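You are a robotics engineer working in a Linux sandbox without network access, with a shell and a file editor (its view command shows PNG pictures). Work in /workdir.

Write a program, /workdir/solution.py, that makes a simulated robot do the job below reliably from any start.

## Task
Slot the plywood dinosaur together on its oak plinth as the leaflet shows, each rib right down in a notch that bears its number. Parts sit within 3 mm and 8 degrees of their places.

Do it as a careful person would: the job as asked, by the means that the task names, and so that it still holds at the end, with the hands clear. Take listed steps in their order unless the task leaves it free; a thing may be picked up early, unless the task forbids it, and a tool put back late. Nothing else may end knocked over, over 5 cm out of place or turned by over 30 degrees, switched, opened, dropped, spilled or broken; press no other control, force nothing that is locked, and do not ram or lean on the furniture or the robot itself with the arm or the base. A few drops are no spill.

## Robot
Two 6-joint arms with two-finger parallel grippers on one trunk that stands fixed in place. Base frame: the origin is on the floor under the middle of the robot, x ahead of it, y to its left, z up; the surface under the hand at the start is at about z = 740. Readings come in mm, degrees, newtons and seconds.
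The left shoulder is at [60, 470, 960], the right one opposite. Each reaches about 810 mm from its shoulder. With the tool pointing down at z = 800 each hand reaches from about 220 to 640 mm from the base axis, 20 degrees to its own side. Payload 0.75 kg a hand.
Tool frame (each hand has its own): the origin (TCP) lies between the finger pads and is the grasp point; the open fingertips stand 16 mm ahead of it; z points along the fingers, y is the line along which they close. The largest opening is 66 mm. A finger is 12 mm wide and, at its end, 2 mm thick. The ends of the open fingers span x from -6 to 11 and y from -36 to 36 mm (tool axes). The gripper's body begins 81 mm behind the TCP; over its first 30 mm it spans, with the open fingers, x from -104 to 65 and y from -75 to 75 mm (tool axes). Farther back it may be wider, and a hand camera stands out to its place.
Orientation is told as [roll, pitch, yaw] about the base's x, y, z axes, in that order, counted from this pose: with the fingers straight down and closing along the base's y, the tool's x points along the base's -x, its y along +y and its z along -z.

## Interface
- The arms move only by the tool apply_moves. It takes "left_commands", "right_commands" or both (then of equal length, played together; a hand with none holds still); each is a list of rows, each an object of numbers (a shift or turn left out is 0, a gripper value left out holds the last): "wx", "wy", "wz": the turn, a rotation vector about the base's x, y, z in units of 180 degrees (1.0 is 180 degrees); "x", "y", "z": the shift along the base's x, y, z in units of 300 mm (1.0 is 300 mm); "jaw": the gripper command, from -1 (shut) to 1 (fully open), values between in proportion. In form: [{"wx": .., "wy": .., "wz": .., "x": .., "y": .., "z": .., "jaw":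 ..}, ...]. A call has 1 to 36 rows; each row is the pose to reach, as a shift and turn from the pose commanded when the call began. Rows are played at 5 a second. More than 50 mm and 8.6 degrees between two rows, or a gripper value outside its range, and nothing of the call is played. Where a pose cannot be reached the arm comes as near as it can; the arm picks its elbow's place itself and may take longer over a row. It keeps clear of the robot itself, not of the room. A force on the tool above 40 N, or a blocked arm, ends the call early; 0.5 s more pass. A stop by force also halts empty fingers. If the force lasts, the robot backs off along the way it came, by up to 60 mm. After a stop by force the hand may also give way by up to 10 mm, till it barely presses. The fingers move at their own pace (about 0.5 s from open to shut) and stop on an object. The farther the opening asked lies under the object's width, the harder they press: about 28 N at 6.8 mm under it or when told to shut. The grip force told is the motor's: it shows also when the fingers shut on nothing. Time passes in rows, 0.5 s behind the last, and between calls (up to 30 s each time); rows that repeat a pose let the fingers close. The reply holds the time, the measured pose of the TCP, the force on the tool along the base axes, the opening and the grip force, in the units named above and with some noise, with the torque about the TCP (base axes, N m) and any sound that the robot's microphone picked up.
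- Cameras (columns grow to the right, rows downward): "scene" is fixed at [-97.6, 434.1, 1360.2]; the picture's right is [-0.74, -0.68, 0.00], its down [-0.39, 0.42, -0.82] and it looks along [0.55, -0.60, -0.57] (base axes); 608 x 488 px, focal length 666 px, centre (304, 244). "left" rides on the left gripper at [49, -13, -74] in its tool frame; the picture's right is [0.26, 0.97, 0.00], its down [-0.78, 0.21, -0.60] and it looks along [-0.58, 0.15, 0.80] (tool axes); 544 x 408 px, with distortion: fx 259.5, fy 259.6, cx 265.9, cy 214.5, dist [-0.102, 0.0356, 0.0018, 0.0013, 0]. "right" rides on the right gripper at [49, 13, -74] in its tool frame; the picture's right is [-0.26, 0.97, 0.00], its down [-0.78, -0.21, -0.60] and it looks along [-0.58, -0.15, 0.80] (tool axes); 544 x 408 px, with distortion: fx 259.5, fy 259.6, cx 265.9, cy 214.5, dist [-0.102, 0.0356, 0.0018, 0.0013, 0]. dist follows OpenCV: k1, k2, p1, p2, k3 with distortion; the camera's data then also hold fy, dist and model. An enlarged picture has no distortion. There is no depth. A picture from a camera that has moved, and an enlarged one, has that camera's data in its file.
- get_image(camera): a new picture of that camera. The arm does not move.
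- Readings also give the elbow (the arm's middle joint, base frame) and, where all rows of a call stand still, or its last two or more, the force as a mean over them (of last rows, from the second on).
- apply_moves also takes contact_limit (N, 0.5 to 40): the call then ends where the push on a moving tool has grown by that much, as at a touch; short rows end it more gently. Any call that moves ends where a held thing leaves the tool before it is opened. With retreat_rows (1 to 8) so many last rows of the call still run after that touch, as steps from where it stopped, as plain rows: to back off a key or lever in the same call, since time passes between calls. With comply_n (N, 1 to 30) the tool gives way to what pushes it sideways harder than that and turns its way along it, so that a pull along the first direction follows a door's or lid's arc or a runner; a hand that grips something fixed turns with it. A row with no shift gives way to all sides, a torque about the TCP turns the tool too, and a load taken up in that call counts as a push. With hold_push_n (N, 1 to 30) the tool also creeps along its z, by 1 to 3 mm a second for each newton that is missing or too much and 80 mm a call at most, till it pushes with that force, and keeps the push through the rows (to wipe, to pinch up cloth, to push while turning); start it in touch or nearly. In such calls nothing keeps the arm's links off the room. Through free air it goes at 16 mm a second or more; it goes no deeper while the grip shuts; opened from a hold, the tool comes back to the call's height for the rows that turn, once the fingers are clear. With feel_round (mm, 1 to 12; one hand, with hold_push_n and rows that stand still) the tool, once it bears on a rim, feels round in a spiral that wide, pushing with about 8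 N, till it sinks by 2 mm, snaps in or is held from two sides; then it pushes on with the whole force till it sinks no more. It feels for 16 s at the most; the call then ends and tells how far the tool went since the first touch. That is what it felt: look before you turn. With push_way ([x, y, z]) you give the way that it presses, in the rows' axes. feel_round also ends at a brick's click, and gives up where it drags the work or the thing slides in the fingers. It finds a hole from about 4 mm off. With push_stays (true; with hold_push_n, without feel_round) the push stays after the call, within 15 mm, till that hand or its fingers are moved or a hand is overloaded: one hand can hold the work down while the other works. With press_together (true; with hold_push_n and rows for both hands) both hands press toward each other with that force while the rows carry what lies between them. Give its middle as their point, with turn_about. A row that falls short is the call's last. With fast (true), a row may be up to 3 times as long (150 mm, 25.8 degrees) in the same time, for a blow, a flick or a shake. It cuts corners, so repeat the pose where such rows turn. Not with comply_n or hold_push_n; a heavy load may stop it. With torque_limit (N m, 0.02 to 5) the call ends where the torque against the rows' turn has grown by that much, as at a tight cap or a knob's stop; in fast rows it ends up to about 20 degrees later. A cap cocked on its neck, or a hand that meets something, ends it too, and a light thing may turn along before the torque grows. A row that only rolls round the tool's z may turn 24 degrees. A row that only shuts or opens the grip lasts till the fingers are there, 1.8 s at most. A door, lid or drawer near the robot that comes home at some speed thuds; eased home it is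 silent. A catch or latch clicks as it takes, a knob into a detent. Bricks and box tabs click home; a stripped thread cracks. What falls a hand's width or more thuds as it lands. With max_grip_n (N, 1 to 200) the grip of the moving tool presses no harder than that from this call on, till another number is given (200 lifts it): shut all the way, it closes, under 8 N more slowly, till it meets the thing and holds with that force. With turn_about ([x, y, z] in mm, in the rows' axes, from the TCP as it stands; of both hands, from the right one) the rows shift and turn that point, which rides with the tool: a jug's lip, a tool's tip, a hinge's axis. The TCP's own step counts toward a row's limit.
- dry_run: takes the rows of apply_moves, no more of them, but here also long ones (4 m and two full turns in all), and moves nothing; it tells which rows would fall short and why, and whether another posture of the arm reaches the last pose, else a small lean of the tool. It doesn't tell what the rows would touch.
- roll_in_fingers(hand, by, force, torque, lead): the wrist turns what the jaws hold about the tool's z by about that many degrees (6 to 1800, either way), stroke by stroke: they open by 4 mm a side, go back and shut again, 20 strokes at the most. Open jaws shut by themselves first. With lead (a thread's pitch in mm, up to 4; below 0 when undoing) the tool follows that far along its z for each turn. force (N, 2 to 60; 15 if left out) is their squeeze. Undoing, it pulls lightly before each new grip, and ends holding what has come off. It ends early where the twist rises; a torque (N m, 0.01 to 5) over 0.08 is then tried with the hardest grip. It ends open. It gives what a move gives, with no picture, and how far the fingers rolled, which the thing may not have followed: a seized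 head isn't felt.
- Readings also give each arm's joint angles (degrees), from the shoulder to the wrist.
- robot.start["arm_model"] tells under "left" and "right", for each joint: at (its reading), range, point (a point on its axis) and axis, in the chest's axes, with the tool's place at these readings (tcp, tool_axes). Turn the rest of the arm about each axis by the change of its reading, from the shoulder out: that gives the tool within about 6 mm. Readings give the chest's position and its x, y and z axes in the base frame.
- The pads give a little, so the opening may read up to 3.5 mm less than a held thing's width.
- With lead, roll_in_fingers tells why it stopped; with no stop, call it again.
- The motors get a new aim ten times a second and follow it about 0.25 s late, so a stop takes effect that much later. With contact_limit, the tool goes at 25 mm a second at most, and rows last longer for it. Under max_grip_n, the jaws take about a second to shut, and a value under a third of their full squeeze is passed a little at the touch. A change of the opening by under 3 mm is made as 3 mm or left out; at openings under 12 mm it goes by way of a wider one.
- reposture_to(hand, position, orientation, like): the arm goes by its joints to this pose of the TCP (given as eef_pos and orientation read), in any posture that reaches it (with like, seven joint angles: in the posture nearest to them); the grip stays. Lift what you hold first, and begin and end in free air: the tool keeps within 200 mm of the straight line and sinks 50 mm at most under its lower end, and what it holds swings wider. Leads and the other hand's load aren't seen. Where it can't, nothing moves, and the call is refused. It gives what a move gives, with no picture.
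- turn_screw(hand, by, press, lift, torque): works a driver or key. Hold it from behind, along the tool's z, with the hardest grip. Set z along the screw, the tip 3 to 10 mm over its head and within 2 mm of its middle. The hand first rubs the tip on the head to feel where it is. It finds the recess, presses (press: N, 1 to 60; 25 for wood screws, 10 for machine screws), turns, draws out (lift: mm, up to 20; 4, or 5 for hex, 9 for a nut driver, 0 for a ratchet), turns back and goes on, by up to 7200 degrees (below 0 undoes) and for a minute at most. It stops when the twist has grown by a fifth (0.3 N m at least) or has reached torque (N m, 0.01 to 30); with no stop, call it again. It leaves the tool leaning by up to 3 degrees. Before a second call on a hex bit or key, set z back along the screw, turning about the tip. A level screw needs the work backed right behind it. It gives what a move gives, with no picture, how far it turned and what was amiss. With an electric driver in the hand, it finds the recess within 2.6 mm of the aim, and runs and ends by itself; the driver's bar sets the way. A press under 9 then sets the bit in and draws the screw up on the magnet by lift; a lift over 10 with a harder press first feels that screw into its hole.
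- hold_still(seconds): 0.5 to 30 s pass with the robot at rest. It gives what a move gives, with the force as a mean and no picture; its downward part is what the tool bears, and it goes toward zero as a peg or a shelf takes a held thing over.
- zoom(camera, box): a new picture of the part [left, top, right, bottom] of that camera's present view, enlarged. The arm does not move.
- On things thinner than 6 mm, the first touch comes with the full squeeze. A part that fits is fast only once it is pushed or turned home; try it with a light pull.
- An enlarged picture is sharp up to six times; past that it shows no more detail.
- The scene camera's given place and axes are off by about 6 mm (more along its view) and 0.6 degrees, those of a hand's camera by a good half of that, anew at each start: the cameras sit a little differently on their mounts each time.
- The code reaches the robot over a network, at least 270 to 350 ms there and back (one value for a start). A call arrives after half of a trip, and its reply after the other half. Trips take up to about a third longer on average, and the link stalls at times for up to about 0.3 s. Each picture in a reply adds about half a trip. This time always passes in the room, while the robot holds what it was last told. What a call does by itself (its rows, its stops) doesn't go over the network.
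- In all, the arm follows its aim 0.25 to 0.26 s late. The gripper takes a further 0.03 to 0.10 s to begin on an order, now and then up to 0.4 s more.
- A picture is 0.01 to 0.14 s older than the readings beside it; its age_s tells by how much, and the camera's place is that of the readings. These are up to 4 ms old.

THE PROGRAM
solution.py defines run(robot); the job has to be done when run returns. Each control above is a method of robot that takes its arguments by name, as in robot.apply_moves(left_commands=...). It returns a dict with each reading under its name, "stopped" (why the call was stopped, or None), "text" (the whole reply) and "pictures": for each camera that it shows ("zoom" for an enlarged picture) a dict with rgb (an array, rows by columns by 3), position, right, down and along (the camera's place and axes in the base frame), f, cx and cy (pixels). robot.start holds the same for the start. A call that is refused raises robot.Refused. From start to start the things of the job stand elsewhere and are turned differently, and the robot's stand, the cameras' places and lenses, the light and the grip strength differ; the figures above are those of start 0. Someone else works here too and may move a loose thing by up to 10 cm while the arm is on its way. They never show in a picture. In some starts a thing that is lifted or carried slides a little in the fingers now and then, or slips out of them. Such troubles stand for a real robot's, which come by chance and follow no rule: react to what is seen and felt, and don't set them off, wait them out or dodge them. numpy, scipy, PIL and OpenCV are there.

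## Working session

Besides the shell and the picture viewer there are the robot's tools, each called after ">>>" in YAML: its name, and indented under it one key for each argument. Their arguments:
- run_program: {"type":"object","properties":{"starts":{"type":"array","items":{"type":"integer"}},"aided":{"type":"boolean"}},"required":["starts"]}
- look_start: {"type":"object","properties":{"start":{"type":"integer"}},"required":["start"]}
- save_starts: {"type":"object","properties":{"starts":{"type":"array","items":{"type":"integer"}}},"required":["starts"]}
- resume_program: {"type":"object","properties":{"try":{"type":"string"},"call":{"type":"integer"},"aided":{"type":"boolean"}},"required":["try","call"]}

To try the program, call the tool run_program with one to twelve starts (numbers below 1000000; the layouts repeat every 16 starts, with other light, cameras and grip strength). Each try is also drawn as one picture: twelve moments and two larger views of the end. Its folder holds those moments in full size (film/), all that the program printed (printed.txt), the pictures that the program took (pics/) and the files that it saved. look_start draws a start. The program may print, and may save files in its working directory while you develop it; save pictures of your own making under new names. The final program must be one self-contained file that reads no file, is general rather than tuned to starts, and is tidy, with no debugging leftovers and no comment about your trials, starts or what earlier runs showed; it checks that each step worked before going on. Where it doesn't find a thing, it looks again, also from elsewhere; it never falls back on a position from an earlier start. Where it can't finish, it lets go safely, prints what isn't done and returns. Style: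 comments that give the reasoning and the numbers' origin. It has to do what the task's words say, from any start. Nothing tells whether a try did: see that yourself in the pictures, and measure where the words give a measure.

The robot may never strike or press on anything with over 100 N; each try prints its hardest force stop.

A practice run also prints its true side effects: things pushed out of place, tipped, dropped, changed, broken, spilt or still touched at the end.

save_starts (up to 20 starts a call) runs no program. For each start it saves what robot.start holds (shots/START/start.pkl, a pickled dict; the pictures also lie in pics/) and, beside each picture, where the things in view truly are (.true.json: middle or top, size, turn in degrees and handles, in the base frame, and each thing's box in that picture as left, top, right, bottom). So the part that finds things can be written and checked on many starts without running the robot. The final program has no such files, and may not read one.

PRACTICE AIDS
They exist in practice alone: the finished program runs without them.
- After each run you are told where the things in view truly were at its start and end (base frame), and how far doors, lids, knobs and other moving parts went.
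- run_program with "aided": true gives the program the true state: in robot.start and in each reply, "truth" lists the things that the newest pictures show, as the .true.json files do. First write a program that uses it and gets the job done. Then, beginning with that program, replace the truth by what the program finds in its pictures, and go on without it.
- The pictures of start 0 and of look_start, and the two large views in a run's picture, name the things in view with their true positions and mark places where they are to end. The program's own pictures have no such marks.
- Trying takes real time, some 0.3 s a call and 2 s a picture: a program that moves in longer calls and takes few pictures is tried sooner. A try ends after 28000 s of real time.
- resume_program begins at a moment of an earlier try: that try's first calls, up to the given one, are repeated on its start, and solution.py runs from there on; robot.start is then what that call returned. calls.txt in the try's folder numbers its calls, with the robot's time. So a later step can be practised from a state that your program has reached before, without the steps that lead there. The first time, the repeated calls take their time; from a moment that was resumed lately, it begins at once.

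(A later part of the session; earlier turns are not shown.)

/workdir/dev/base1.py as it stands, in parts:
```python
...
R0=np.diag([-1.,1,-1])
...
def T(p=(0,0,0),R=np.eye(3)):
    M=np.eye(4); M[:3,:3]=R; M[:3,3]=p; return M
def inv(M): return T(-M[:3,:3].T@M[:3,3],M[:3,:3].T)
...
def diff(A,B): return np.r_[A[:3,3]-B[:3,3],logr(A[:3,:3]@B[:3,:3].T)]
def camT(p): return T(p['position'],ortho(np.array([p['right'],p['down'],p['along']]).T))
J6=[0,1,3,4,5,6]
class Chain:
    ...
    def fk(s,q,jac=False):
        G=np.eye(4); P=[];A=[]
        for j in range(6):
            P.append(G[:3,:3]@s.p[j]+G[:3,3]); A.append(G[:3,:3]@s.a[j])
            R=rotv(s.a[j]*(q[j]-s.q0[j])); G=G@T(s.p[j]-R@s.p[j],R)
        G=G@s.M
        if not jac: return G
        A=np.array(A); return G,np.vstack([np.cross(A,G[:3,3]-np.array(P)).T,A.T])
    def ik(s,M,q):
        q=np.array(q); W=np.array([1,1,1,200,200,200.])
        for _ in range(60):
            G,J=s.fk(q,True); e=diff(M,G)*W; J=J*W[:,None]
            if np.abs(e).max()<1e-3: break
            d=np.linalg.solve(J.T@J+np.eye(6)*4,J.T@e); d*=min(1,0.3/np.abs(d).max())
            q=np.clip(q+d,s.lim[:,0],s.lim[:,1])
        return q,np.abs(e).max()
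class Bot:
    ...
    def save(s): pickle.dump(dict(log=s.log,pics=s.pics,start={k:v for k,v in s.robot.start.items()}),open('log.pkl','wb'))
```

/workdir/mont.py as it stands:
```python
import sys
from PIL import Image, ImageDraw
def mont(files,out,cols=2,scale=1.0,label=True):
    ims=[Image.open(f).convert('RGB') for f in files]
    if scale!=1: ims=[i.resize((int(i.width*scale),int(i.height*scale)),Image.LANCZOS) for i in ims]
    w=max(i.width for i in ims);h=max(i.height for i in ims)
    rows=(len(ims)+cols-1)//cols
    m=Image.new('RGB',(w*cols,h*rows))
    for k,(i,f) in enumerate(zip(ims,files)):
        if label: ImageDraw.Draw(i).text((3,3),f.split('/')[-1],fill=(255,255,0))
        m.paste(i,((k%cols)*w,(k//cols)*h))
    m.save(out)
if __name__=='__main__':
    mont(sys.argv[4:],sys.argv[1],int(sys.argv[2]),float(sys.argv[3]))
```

>>> run_program:
  starts: [0]
  aided: true

```text
start 0: the program ran to its end; ended at 92 s after 82 calls; force stops 0; side effects: none; picture: runs/004_start0/film.png
truly, at the start (base frame, mm): oak plinth middle [410.0, -139.0, 751.0], turned 90.0 degrees; leg frame middle [535.0, 155.0, 796.0], turned 0.0 degrees; leg frame middle [535.0, -495.0, 796.0], turned 0.0 degrees; dinosaur backbone middle [515.0, -179.0, 785.0], turned -90.0 degrees; size one rib middle [325.0, 155.0, 778.0], turned 0.0 degrees; size two rib middle [295.0, -495.0, 783.0], turned 0.0 degrees; size three rib middle [415.0, 155.0, 787.0], turned 0.0 degrees; size four rib middle [385.0, -495.0, 792.0], turned 0.0 degrees; size five rib middle [385.0, 155.0, 796.0], turned 0.0 degrees; size six rib middle [505.0, -495.0, 801.0], turned 0.0 degrees; size seven rib middle [475.0, 155.0, 805.0], turned 0.0 degrees; size seven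 rib middle [445.0, -495.0, 805.0], turned 0.0 degrees; size six rib middle [505.0, 155.0, 801.0], turned 0.0 degrees; size five rib middle [475.0, -495.0, 796.0], turned 0.0 degrees; size four rib middle [445.0, 155.0, 792.0], turned 0.0 degrees; size three rib middle [415.0, -495.0, 787.0], turned 0.0 degrees
truly, at the end (base frame, mm): oak plinth middle [410.0, -139.0, 751.0], turned 90.0 degrees; leg frame middle [535.0, 155.0, 796.0], turned 0.0 degrees; leg frame middle [535.0, -495.0, 796.0], turned 0.0 degrees; dinosaur backbone middle [515.0, -179.0, 785.0], turned -90.0 degrees; size one rib middle [325.0, 155.0, 778.0], turned 0.0 degrees; size two rib middle [295.0, -495.0, 783.0], turned 0.0 degrees; size three rib middle [415.0, 155.0, 787.0], turned 0.0 degrees; size four rib middle [385.0, -495.0, 792.0], turned 0.0 degrees; size five rib middle [385.0, 155.0, 796.0], turned 0.0 degrees; size six rib middle [505.0, -495.0, 801.0], turned 0.0 degrees; size seven rib middle [475.0, 155.0, 805.0], turned 0.0 degrees; size seven rib middle [445.0, -495.0, 805.0], turned 0.0 degrees; size six rib middle [505.0, 155.0, 801.0], turned 0.0 degrees; size five rib middle [475.0, -495.0, 796.0], turned 0.0 degrees; size four rib middle [445.0, 155.0, 792.0], turned 0.0 degrees; size three rib middle [415.0, -495.0, 787.0], turned 0.0 degrees
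4, -4.1, -1.9] 27.1
0 lag [ 0.3   1.32 -1.41 -0.42  0.69  0.52] q [-0.3  -1.32  1.41  0.42 -0.69 -0.52] [-4.2, -5.2, -0.9] 29.0
0.25 lag [ 0.3   1.35 -1.47 -0.11  0.77  0.51] q [ 0.08 -0.6   0.97  0.86 -0.02  0.24] [-4.9, -4.5, -0.3] 31.0
0.5 lag [ 0.38  1.12 -1.05 -0.39  0.33  0.73] q [0.37 0.38 0.05 1.89 1.17 0.77] [-5.5, -4.9, -0.5] 32.9
0.75 lag [ 0.17  1.43 -1.47 -0.03  0.85  0.01] q [ 0.95  0.82 -0.03  2.28  1.4   2.24] [-4.6, -3.9, -0.2] 34.9
1 lag [ 0.37  1.07 -1.15 -0.36  0.54  0.37] q [ 1.13  1.93 -0.85  3.36  2.46  2.63] [-4.5, -3.6, 0.1] 36.9
1 lag [ 0.35  1.04 -1.08 -0.36  0.51  0.34] q [ 1.15  1.96 -0.92  3.36  2.49  2.66] [-3.7, -2.6, -0.2] 38.8
-1 lag [ 0.2  -1.29  0.11 -1.05 -0.34  0.41] q [-1.7  -1.71  1.89 -1.95 -2.66 -3.41] [5.2, 4.5, -1.1] 40.9
1 lag [ 0.16  1.42 -1.27 -0.15  0.25  0.09] q [ 1.34  1.58 -0.73  3.15  2.75  2.91] [-5.6, -4.0, -0.8] 43.0
0 lag [ 0.02 -1.02 -0.23 -0.61 -0.35  0.  ] q [-0.02  1.02  0.23  0.61  0.35 -0.  ] [5.4, 4.2, -0.8] 45.0
0 lag [ 0.01 -0.93 -0.31 -0.55 -0.28 -0.03] q [-0.01  0.93  0.31  0.55  0.28  0.03] [5.1, 3.5, -0.1] 47.0
0 lag [ 0.03 -0.91 -0.28 -0.54 -0.33 -0.01] q [-0.03  0.91  0.28  0.54  0.33  0.01] [3.5, 3.1, -1.0] 48.9
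right go [ 428.07 -139.67  933.13] err [-2.57 -1.53  3.77] [ 0.46  0.01 -0.58] F [-11.6, -7.2, -1.7] gap 65.9 t 51.6
right go [447.77 -60.67 861.21] err [ -4.17  -6.03 -18.51] [-1.03  1.92  0.4 ] F [6.8, 8.1, -1.0] gap 65.9 t 55.1
right go [ 447.77 -180.67  861.21] err [ -4.07  -0.73 -12.71] [-0.45  1.67  0.33] F [6.3, 6.1, -1.3] gap 65.9 t 58.2
right go [ 447.77 -300.67  861.21] err [-3.57 -3.23 -7.91] [0.2  1.85 0.41] F [5.6, 3.5, -1.5] gap 65.9 t 61.7
right go [ 400. -300. 1000.] err [-1.4 -0.6 -9.2] [-0.2  1.5  0.3] F [0.9, -0.1, -3.4] gap 65.9 t 65.2
right go [ 415. -495.  960.] err [-1.8  1.   6.9] [-0.7 -0.6  0.2] F [2.4, 0.1, 2.3] gap 65.9 t 68.6
right go [ 445. -495.  900.] err [-5.7 -0.1  7.3] [-0.6 -0.3  0.1] F [-4.1, -0.1, 1.4] gap 16.2 t 71.5
right go [ 380. -400. 1000.] err [-1.  -3.2 -4.8] [ 0.8   1.7  -0.31] F [1.1, 0.4, -4.2] gap 65.9 t 76.0
right go [ 304.63 -495.67  940.61] err [-3.03 -0.33  4.69] [1.57 1.22 0.13] F [4.8, -0.9, 0.3] gap 65.9 t 77.9
right go [350. -60. 960.] err [-1.5 -2.   2.5] [-1.3  -0.6   0.21] F [-5.4, -7.3, -2.1] gap 16.9 t 82.8
left go [ 349.    109.74 1031.92] err [-2.4   3.06  0.98] [ 0.27  1.29 -0.45] F [-4.1, 2.7, -2.0] gap 65.9 t 86.6
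right go [350. -60. 960.] err [-0.7 -0.4 -3.8] [-0.2  0.2  0. ] F [1.5, 2.8, 0.0] gap 16.9 t 91.1
```

```bash
cd /workdir; head -26 runs/004_start0/printed.txt; cat > dump.py <<'EOF'
import sys,pickle,os,fnmatch
from PIL import Image
from mont import mont
d=pickle.load(open(sys.argv[1]+'/log.pkl','rb'))
os.makedirs('/tmp/p',exist_ok=True); fs=[]
for pat in sys.argv[4:]:
  for i,p in enumerate(d['pics']):
    if fnmatch.fnmatch(p['name'],pat) or pat==str(i):
        f='/tmp/p/%d_%s.png'%(i,p['name']); Image.fromarray(p['rgb']).save(f); fs.append(f)
mont(fs,sys.argv[2],int(sys.argv[3]),1.0)
EOF
python3 dump.py runs/004_start0 /tmp/a.png 3 'plinth*' 'rack*'; python3 dump.py runs/004_start0 /tmp/b.png 3 'bb*';  python3 dump.py runs/004_start0 /tmp/c.png 2 'fing*'
```

```text
right go [ 410. -170.  930.] err [-3.8  0.9  7. ] [ 0.9 -0.5  0. ] F [1.1, 0.9, 1.9] gap 65.9 t 2.1
1 lag [ 0.18  1.74 -2.25 -0.37  1.25  0.5 ] q [1.32 1.26 0.25 3.37 1.75 2.5 ] [-5.2, -5.6, -0.8] 3.5
0.75 lag [-0.11  0.92 -1.53 -0.29  0.41  0.12] q [1.24 1.33 0.03 2.54 1.84 2.13] [-3.7, -2.7, -1.1] 5.5
0.5 lag [-0.08  0.18 -0.99 -0.58  0.31  0.15] q [ 0.83  1.32 -0.01  2.08  1.19  1.35] [1.5, 0.6, -0.2] 7.5
0.25 lag [-0.02 -0.52 -0.59 -0.46  0.2   0.01] q [0.39 1.27 0.09 1.21 0.55 0.74] [5.5, 5.0, 0.2] 9.4
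0 lag [-0.12 -1.16 -0.26 -0.33 -0.16 -0.32] q [0.12 1.16 0.26 0.33 0.16 0.32] [6.1, 5.9, 0.8] 11.3
-0.25 lag [ 0.11 -0.98 -0.61 -0.64  0.24  0.31] q [-0.49  0.23  1.11 -0.11 -0.99 -1.06] [6.0, 6.1, 0.0] 13.5
-0.5 lag [ 0.03 -1.12 -0.3  -0.58 -0.12  0.11] q [-0.78 -0.38  1.3  -0.92 -1.38 -1.61] [5.8, 5.7, 0.5] 15.4
-0.75 lag [ 0.04 -1.18 -0.28 -0.64 -0.07  0.03] q [-1.17 -1.07  1.78 -1.61 -2.18 -2.28] [5.8, 4.3, 0.0] 17.4
-1 lag [ 0.17 -1.2  -0.11 -0.73 -0.33  0.18] q [-1.67 -1.8   2.11 -2.27 -2.67 -3.18] [5.8, 5.0, 0.3] 19.3
-1 lag [ 0.17 -1.09 -0.26 -0.66 -0.2   0.16] q [-1.67 -1.91  2.26 -2.34 -2.8  -3.16] [5.8, 5.2, -0.4] 21.3
-0.75 lag [ 0.35 -0.27 -0.81 -0.51  0.59  0.8 ] q [-1.47 -1.98  2.31 -1.74 -2.84 -3.05] [2.6, 2.8, -0.6] 23.2
-0.5 lag [ 0.25  0.47 -1.22 -0.16  0.67  0.3 ] q [-1.   -1.97  2.22 -1.34 -2.17 -1.8 ] [-1.6, -1.9, -1.0] 25.1
-0.25 lag [ 0.41  1.23 -1.32 -0.39  0.62  0.64] q [-0.78 -1.98  1.82 -0.36 -1.37 -1.39] [-4.4, -4.1, -1.9] 27.1
0 lag [ 0.3   1.32 -1.41 -0.42  0.69  0.52] q [-0.3  -1.32  1.41  0.42 -0.69 -0.52] [-4.2, -5.2, -0.9] 29.0
0.25 lag [ 0.3   1.35 -1.47 -0.11  0.77  0.51] q [ 0.08 -0.6   0.97  0.86 -0.02  0.24] [-4.9, -4.5, -0.3] 31.0
0.5 lag [ 0.38  1.12 -1.05 -0.39  0.33  0.73] q [0.37 0.38 0.05 1.89 1.17 0.77] [-5.5, -4.9, -0.5] 32.9
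0.75 lag [ 0.17  1.43 -1.47 -0.03  0.85  0.01] q [ 0.95  0.82 -0.03  2.28  1.4   2.24] [-4.6, -3.9, -0.2] 34.9
1 lag [ 0.37  1.07 -1.15 -0.36  0.54  0.37] q [ 1.13  1.93 -0.85  3.36  2.46  2.63] [-4.5, -3.6, 0.1] 36.9
1 lag [ 0.35  1.04 -1.08 -0.36  0.51  0.34] q [ 1.15  1.96 -0.92  3.36  2.49  2.66] [-3.7, -2.6, -0.2] 38.8
-1 lag [ 0.2  -1.29  0.11 -1.05 -0.34  0.41] q [-1.7  -1.71  1.89 -1.95 -2.66 -3.41] [5.2, 4.5, -1.1] 40.9
1 lag [ 0.16  1.42 -1.27 -0.15  0.25  0.09] q [ 1.34  1.58 -0.73  3.15  2.75  2.91] [-5.6, -4.0, -0.8] 43.0
0 lag [ 0.02 -1.02 -0.23 -0.61 -0.35  0.  ] q [-0.02  1.02  0.23  0.61  0.35 -0.  ] [5.4, 4.2, -0.8] 45.0
0 lag [ 0.01 -0.93 -0.31 -0.55 -0.28 -0.03] q [-0.01  0.93  0.31  0.55  0.28  0.03] [5.1, 3.5, -0.1] 47.0
0 lag [ 0.03 -0.91 -0.28 -0.54 -0.33 -0.01] q [-0.03  0.91  0.28  0.54  0.33  0.01] [3.5, 3.1, -1.0] 48.9
right go [ 428.07 -139.67  933.13] err [-2.57 -1.53  3.77] [ 0.46  0.01 -0.58] F [-11.6, -7.2, -1.7] gap 65.9 t 51.6
```

View /tmp/a.png

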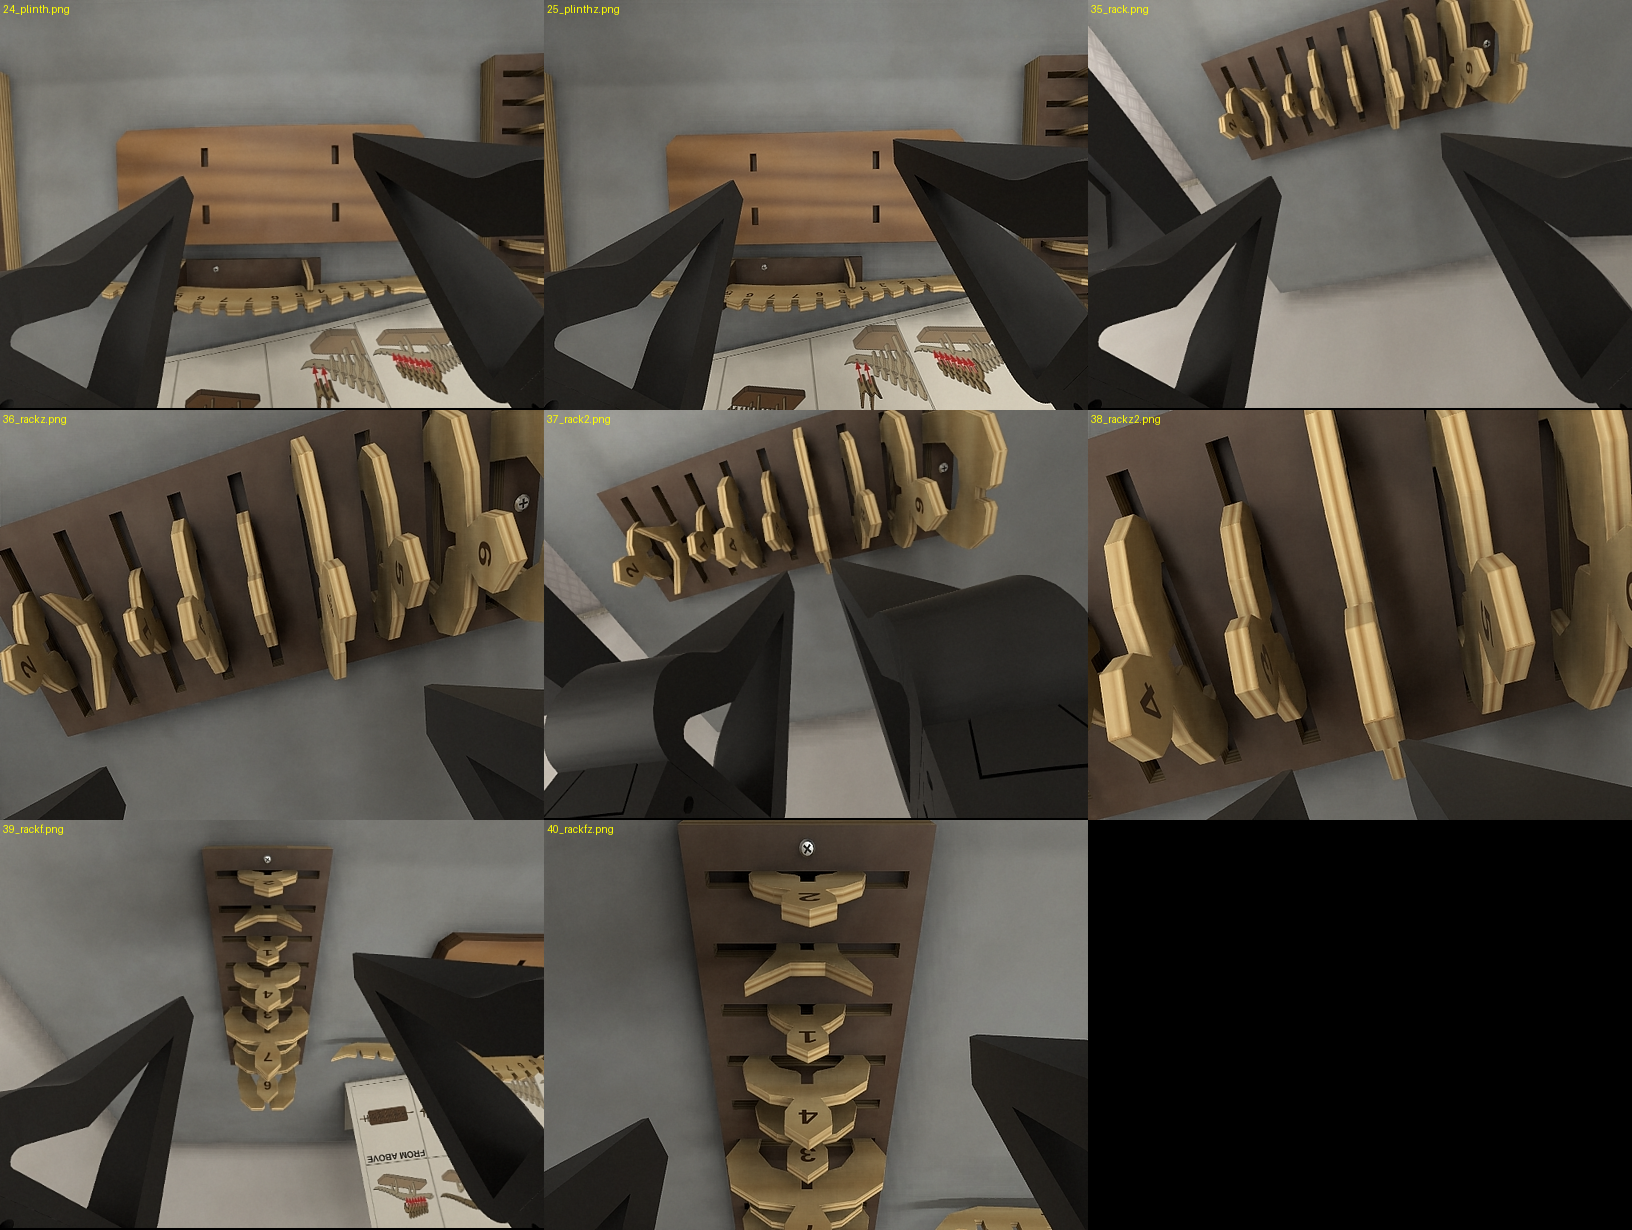

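View /tmp/b.png

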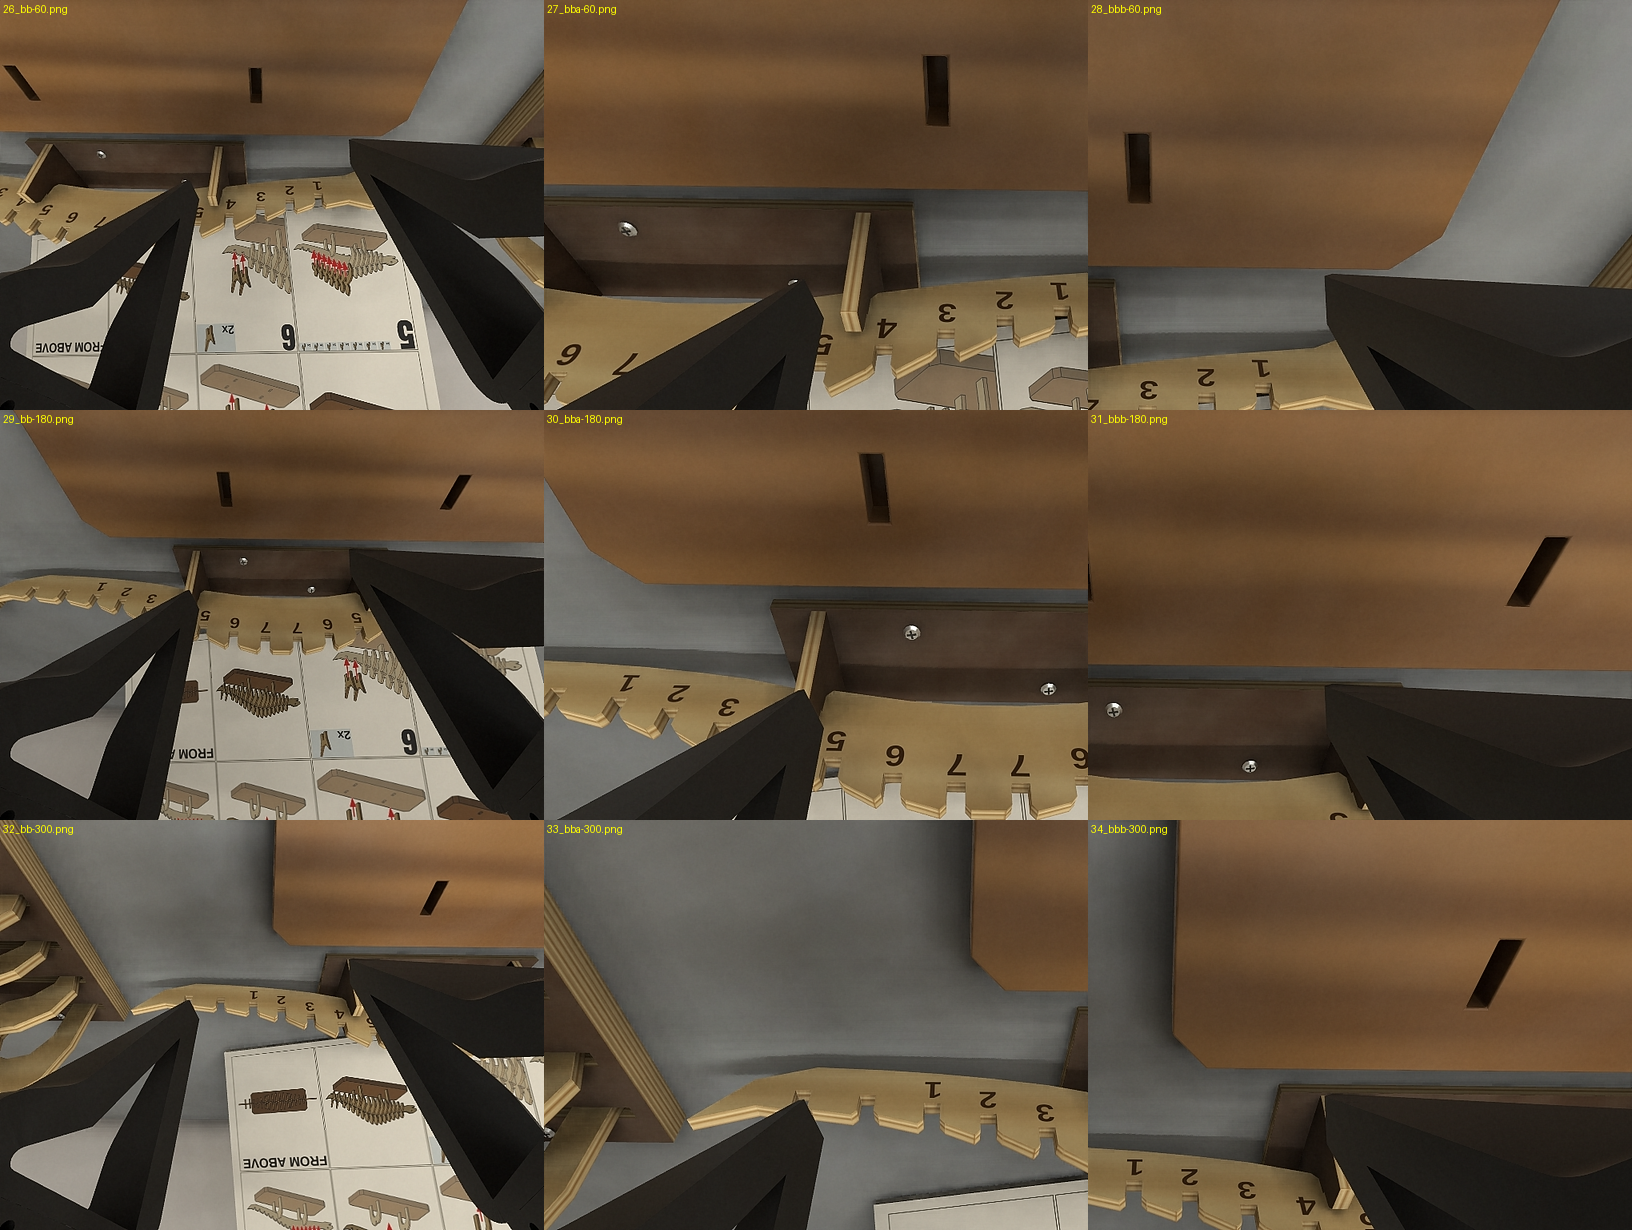

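View /tmp/c.png

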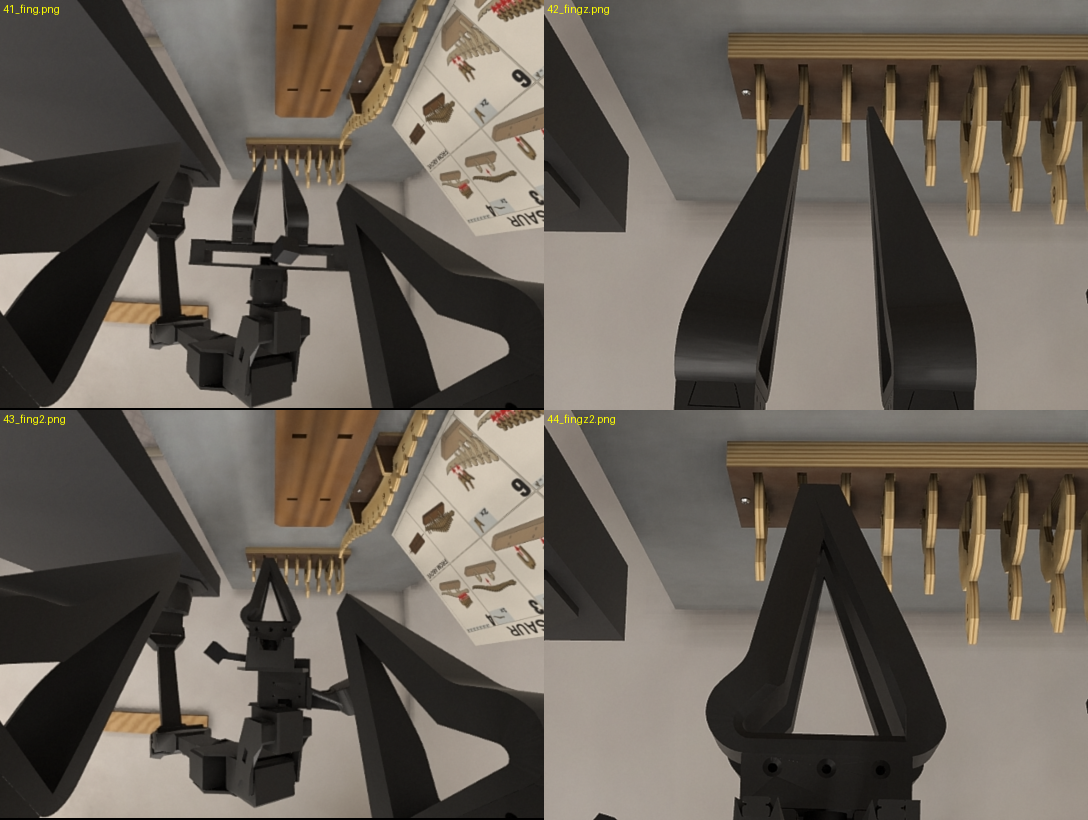

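```bash
cd /workdir; cat > /tmp/t.py <<'EOF'
import sys; sys.path.insert(0,'dev')
from base1 import *
d=pickle.load(open('runs/004_start0/log.pkl','rb'))
ch=Chain(d['start']['arm_model']['right'],np.array([0,0,960.]))
for tag,r,c in d['log'][:26]:
    M=T(r['right_eef_pos'],Rot.from_euler('xyz',r['right_orientation'],degrees=True).as_matrix()@R0)
    q=np.radians(r['right_joint angles'])[J6]; e=diff(ch.fk(q),M); l=diff(c['right'],M)
    qc=ch.ik(c['right'],q)[0]
    print(l[:3],np.degrees(l[3:]),'fk-read',e[:3],np.degrees(qc-q))
p=d['pics'][25]; print({k:v for k,v in p.items() if k not in('rgb','truth','read')})
p=d['pics'][24]; print({k:v for k,v in p.items() if k not in('rgb','truth','read')})
p=d['pics'][27]; print({k:v for k,v in p.items() if k not in('rgb','truth','read')})
for s in range(16):
    st=pickle.load(open(f'shots/{s}/start.pkl','rb'))
    for h in('left','right'):
        p=st['pictures'][h]; M=T(st[h+'_eef_pos'],Rot.from_euler('xyz',st[h+'_orientation'],degrees=True).as_matrix()@R0)
        C=inv(M)@camT(p); print(s,h,C[:3,3],C[:3,2].round(3),p['f'],p['fy'],p['cx'],p['cy'],p['dist'][:2],end=' | ')
    print()
EOF
python3 /tmp/t.py; python3 mont.py /tmp/a.png 4 0.75 $(for s in 1 2 3 4 5 6 7 8 9 10 11 12 13 14 15; do echo shots/$s/pics/000_right.png; done) shots/14/pics/000_left.png
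```

```text
[ 3.8 -0.9 -7. ] [-0.9  0.5 -0. ] fk-read [-0.14  0.13  0.33] [-0.31  1.44 -0.84 -0.27  0.33 -0.17]
[ 4.05  3.93 -2.85] [-0.78  0.32 -0.14] fk-read [ 0.09 -0.11  0.1 ] [ 0.19  1.74 -2.24 -0.37  1.23  0.43]
[5.38 2.34 0.08] [-0.08 -0.32 -0.13] fk-read [-0.07 -0.23 -0.25] [-0.08  0.89 -1.54 -0.32  0.38  0.08]
[4.55 0.51 3.37] [-0.09 -0.75 -0.05] fk-read [-0.2  -0.09 -0.53] [-0.06  0.14 -1.04 -0.67  0.33  0.13]
[3.06 0.43 7.11] [ 0.27 -0.98  0.11] fk-read [-0.05  0.36  0.4 ] [-0.03 -0.51 -0.54 -0.52  0.18 -0.02]
[ 3.3  0.1 10.6] [ 0.8  -1.4   0.29] fk-read [0.04 0.05 0.14] [-0.11 -1.16 -0.24 -0.37 -0.17 -0.27]
[ 2.88  0.83 10.94] [ 0.4  -1.43 -0.01] fk-read [ 0.15 -0.02  0.12] [ 0.12 -1.01 -0.54 -0.62  0.18  0.28]
[ 2.98  0.32 10.63] [ 0.57 -1.55  0.09] fk-read [ 0.11 -0.07  0.35] [ 0.04 -1.06 -0.34 -0.57 -0.07  0.13]
[ 2.82 -0.02 11.07] [ 0.5  -1.58  0.19] fk-read [ 0.21 -0.24  0.03] [ 0.07 -1.21 -0.24 -0.62 -0.12  0.08]
[ 2.28  0.59 10.36] [ 0.5 -1.7  0.2] fk-read [0.31 0.23 0.15] [ 0.19 -1.16 -0.14 -0.77 -0.17  0.13]
[ 2.38  0.89 10.26] [ 0.49 -1.6   0.2 ] fk-read [ 0.02  0.22 -0.47] [ 0.19 -1.16 -0.24 -0.77 -0.17  0.13]
[0.92 2.18 6.37] [-0.03 -0.69 -0.34] fk-read [-0.07 -0.23 -0.43] [ 0.37 -0.31 -0.84 -0.52  0.58  0.88]
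[1.78 3.32 2.43] [-0.06 -0.16 -0.03] fk-read [-0.21 -0.13 -0.34] [ 0.24  0.44 -1.24 -0.17  0.63  0.33]
[ 1.68  3.93 -3.16] [-0.62  0.16 -0.13] fk-read [0.2  0.14 0.1 ] [ 0.42  1.19 -1.24 -0.42  0.58  0.68]
[ 2.3  3.3 -3.5] [-0.7  0.2 -0.1] fk-read [ 0.06 -0.08  0.  ] [ 0.29  1.34 -1.44 -0.37  0.73  0.53]
[ 1.56  4.03 -3.49] [-0.52  0.43 -0.17] fk-read [-0.42 -0.01 -0.05] [ 0.27  1.39 -1.54 -0.12  0.78  0.48]
[ 1.35  3.51 -3.83] [-0.58  0.06 -0.23] fk-read [-0.12  0.21  0.2 ] [ 0.34  1.14 -1.04 -0.37  0.33  0.63]
[ 1.68  3.24 -4.12] [-0.55  0.59  0.2 ] fk-read [ 0.45 -0.14 -0.12] [ 0.22  1.39 -1.44 -0.02  0.88 -0.02]
[ 1.05  3.33 -2.95] [-0.59  0.11  0.15] fk-read [-0.51  0.42  0.16] [ 0.29  1.14 -1.24 -0.37  0.63  0.23]
[ 1.05  3.03 -3.05] [-0.59  0.11  0.15] fk-read [-0.4   0.22  0.56] [ 0.29  1.14 -1.14 -0.37  0.53  0.23]
[ 2.08 -0.71 10.06] [ 0.2  -1.81  0.08] fk-read [ 0.24 -0.13 -0.26] [ 0.19 -1.36  0.16 -0.97 -0.37  0.43]
[ 2.75  3.53 -5.25] [-0.39  0.21  0.13] fk-read [-0.03 -0.3  -0.71] [ 0.19  1.44 -1.44 -0.17  0.43  0.13]
[3.5 0.5 9.3] [ 0.6  -1.6   0.19] fk-read [-0.15 -0.05 -0.34] [-0.01 -1.06 -0.24 -0.57 -0.37  0.03]
[3.5 0.7 9. ] [ 0.6  -1.5   0.19] fk-read [-0.1   0.19  0.16] [-0.01 -0.96 -0.24 -0.57 -0.37  0.03]
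[3.4 0.8 8.7] [ 0.6  -1.5   0.19] fk-read [-0.58 -0.03 -0.63] [-0.01 -0.96 -0.34 -0.57 -0.37  0.03]
[ 2.57  1.53 -3.77] [-0.46 -0.01  0.58] fk-read [ 0.13  0.02 -0.48] [ 0.18  2.24 -3.71 -0.19  1.76  0.18]
{'position': array([ 425.4, -141.8, 1025.5]), 'right': array([0.01, 1.  , 0.01]), 'down': array([ 1.  , -0.01,  0.05]), 'along': array([ 0.05,  0.01, -1.  ]), 'f': 240.7, 'cx': 266.9, 'cy': 216.1, 'age_s': 0.029, 'cam': 'right', 'name': 'plinthz'}
{'position': array([ 425.4, -141.8, 1025.5]), 'right': array([0.01, 1.  , 0.01]), 'down': array([ 1.  , -0.01,  0.05]), 'along': array([ 0.05,  0.01, -1.  ]), 'f': 259.5, 'cx': 265.9, 'cy': 214.5, 'fy': 259.6, 'dist': array([-0.1 ,  0.04,  0.  ,  0.  ,  0.  ]), 'model': 'radial', 'age_s': 0.044, 'cam': 'right', 'name': 'plinth'}
{'position': array([376.6, -65.6, 900.3]), 'right': array([-0.  ,  1.  , -0.02]), 'down': array([0.62, 0.02, 0.78]), 'along': array([ 0.78, -0.01, -0.62]), 'f': 481.8, 'cx': 415.2, 'cy': 352.1, 'age_s': 0.023, 'cam': 'right', 'name': 'bba-60'}
0 left [ 48.69 -12.04 -73.47] [-0.57  0.15  0.8 ] 259.5 259.6 265.9 214.5 [-0.1   0.04] | 0 right [ 48.29  13.42 -73.01] [-0.58 -0.15  0.8 ] 259.5 259.6 265.9 214.5 [-0.1   0.04] | 
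1 left [ 48.36 -12.11 -73.48] [-0.58  0.15  0.8 ] 259.5 259.6 265.9 214.5 [-0.1   0.04] | 1 right [ 48.02  13.11 -73.53] [-0.58 -0.15  0.8 ] 259.5 259.6 265.9 214.5 [-0.1   0.04] | 
2 left [ 48.89 -12.79 -73.52] [-0.58  0.15  0.8 ] 259.5 259.6 265.9 214.5 [-0.1   0.04] | 2 right [ 49.04  13.13 -73.83] [-0.58 -0.15  0.8 ] 259.5 259.6 265.9 214.5 [-0.1   0.04] | 
3 left [ 48.97 -12.29 -73.58] [-0.58  0.15  0.8 ] 259.5 259.6 265.9 214.5 [-0.1   0.04] | 3 right [ 48.11  13.41 -73.34] [-0.58 -0.15  0.8 ] 259.5 259.6 265.9 214.5 [-0.1   0.04] | 
4 left [ 48.89 -13.21 -73.6 ] [-0.58  0.15  0.8 ] 259.5 259.6 265.9 214.5 [-0.1   0.04] | 4 right [ 48.92  13.04 -73.69] [-0.58 -0.15  0.8 ] 259.5 259.6 265.9 214.5 [-0.1   0.04] | 
5 left [ 49.31 -13.12 -73.43] [-0.58  0.15  0.8 ] 259.5 259.6 265.9 214.5 [-0.1   0.04] | 5 right [ 48.58  13.1  -73.51] [-0.58 -0.15  0.8 ] 259.5 259.6 265.9 214.5 [-0.1   0.04] | 
6 left [ 48.42 -12.24 -73.79] [-0.58  0.15  0.8 ] 259.5 259.6 265.9 214.5 [-0.1   0.04] | 6 right [ 48.32  13.14 -73.5 ] [-0.58 -0.15  0.8 ] 259.5 259.6 265.9 214.5 [-0.1   0.04] | 
7 left [ 48.02 -12.39 -73.54] [-0.58  0.15  0.8 ] 259.5 259.6 265.9 214.5 [-0.1   0.04] | 7 right [ 47.82  12.8  -73.45] [-0.58 -0.15  0.8 ] 259.5 259.6 265.9 214.5 [-0.1   0.04] | 
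8 left [ 48.32 -12.06 -73.66] [-0.58  0.15  0.8 ] 259.5 259.6 265.9 214.5 [-0.1   0.04] | 8 right [ 48.24  13.19 -73.38] [-0.58 -0.15  0.8 ] 259.5 259.6 265.9 214.5 [-0.1   0.04] | 
9 left [ 48.73 -13.44 -73.64] [-0.58  0.15  0.8 ] 259.5 259.6 265.9 214.5 [-0.1   0.04] | 9 right [ 49.02  12.64 -73.39] [-0.58 -0.15  0.8 ] 259.5 259.6 265.9 214.5 [-0.1   0.04] | 
10 left [ 49.59 -12.79 -73.42] [-0.58  0.15  0.8 ] 259.5 259.6 265.9 214.5 [-0.1   0.04] | 10 right [ 48.85  13.27 -73.29] [-0.58 -0.15  0.8 ] 259.5 259.6 265.9 214.5 [-0.1   0.04] | 
11 left [ 47.92 -12.31 -73.92] [-0.58  0.15  0.8 ] 259.5 259.6 265.9 214.5 [-0.1   0.04] | 11 right [ 47.85  12.8  -73.27] [-0.58 -0.15  0.8 ] 259.5 259.6 265.9 214.5 [-0.1   0.04] | 
12 left [ 48.55 -12.27 -73.38] [-0.58  0.15  0.8 ] 259.5 259.6 265.9 214.5 [-0.1   0.04] | 12 right [ 48.19  12.96 -73.15] [-0.58 -0.15  0.8 ] 259.5 259.6 265.9 214.5 [-0.1   0.04] | 
13 left [ 48.59 -13.59 -73.23] [-0.58  0.15  0.8 ] 259.5 259.6 265.9 214.5 [-0.1   0.04] | 13 right [ 48.92  12.53 -73.52] [-0.58 -0.15  0.8 ] 259.5 259.6 265.9 214.5 [-0.1   0.04] | 
14 left [ 49.32 -12.63 -73.72] [-0.58  0.15  0.8 ] 259.5 259.6 265.9 214.5 [-0.1   0.04] | 14 right [ 48.99  13.33 -73.79] [-0.58 -0.15  0.8 ] 259.5 259.6 265.9 214.5 [-0.1   0.04] | 
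15 left [ 48.61 -12.06 -73.57] [-0.58  0.15  0.8 ] 259.5 259.6 265.9 214.5 [-0.1   0.04] | 15 right [ 48.09  13.21 -73.51] [-0.58 -0.15  0.8 ] 259.5 259.6 265.9 214.5 [-0.1   0.04] | 
```

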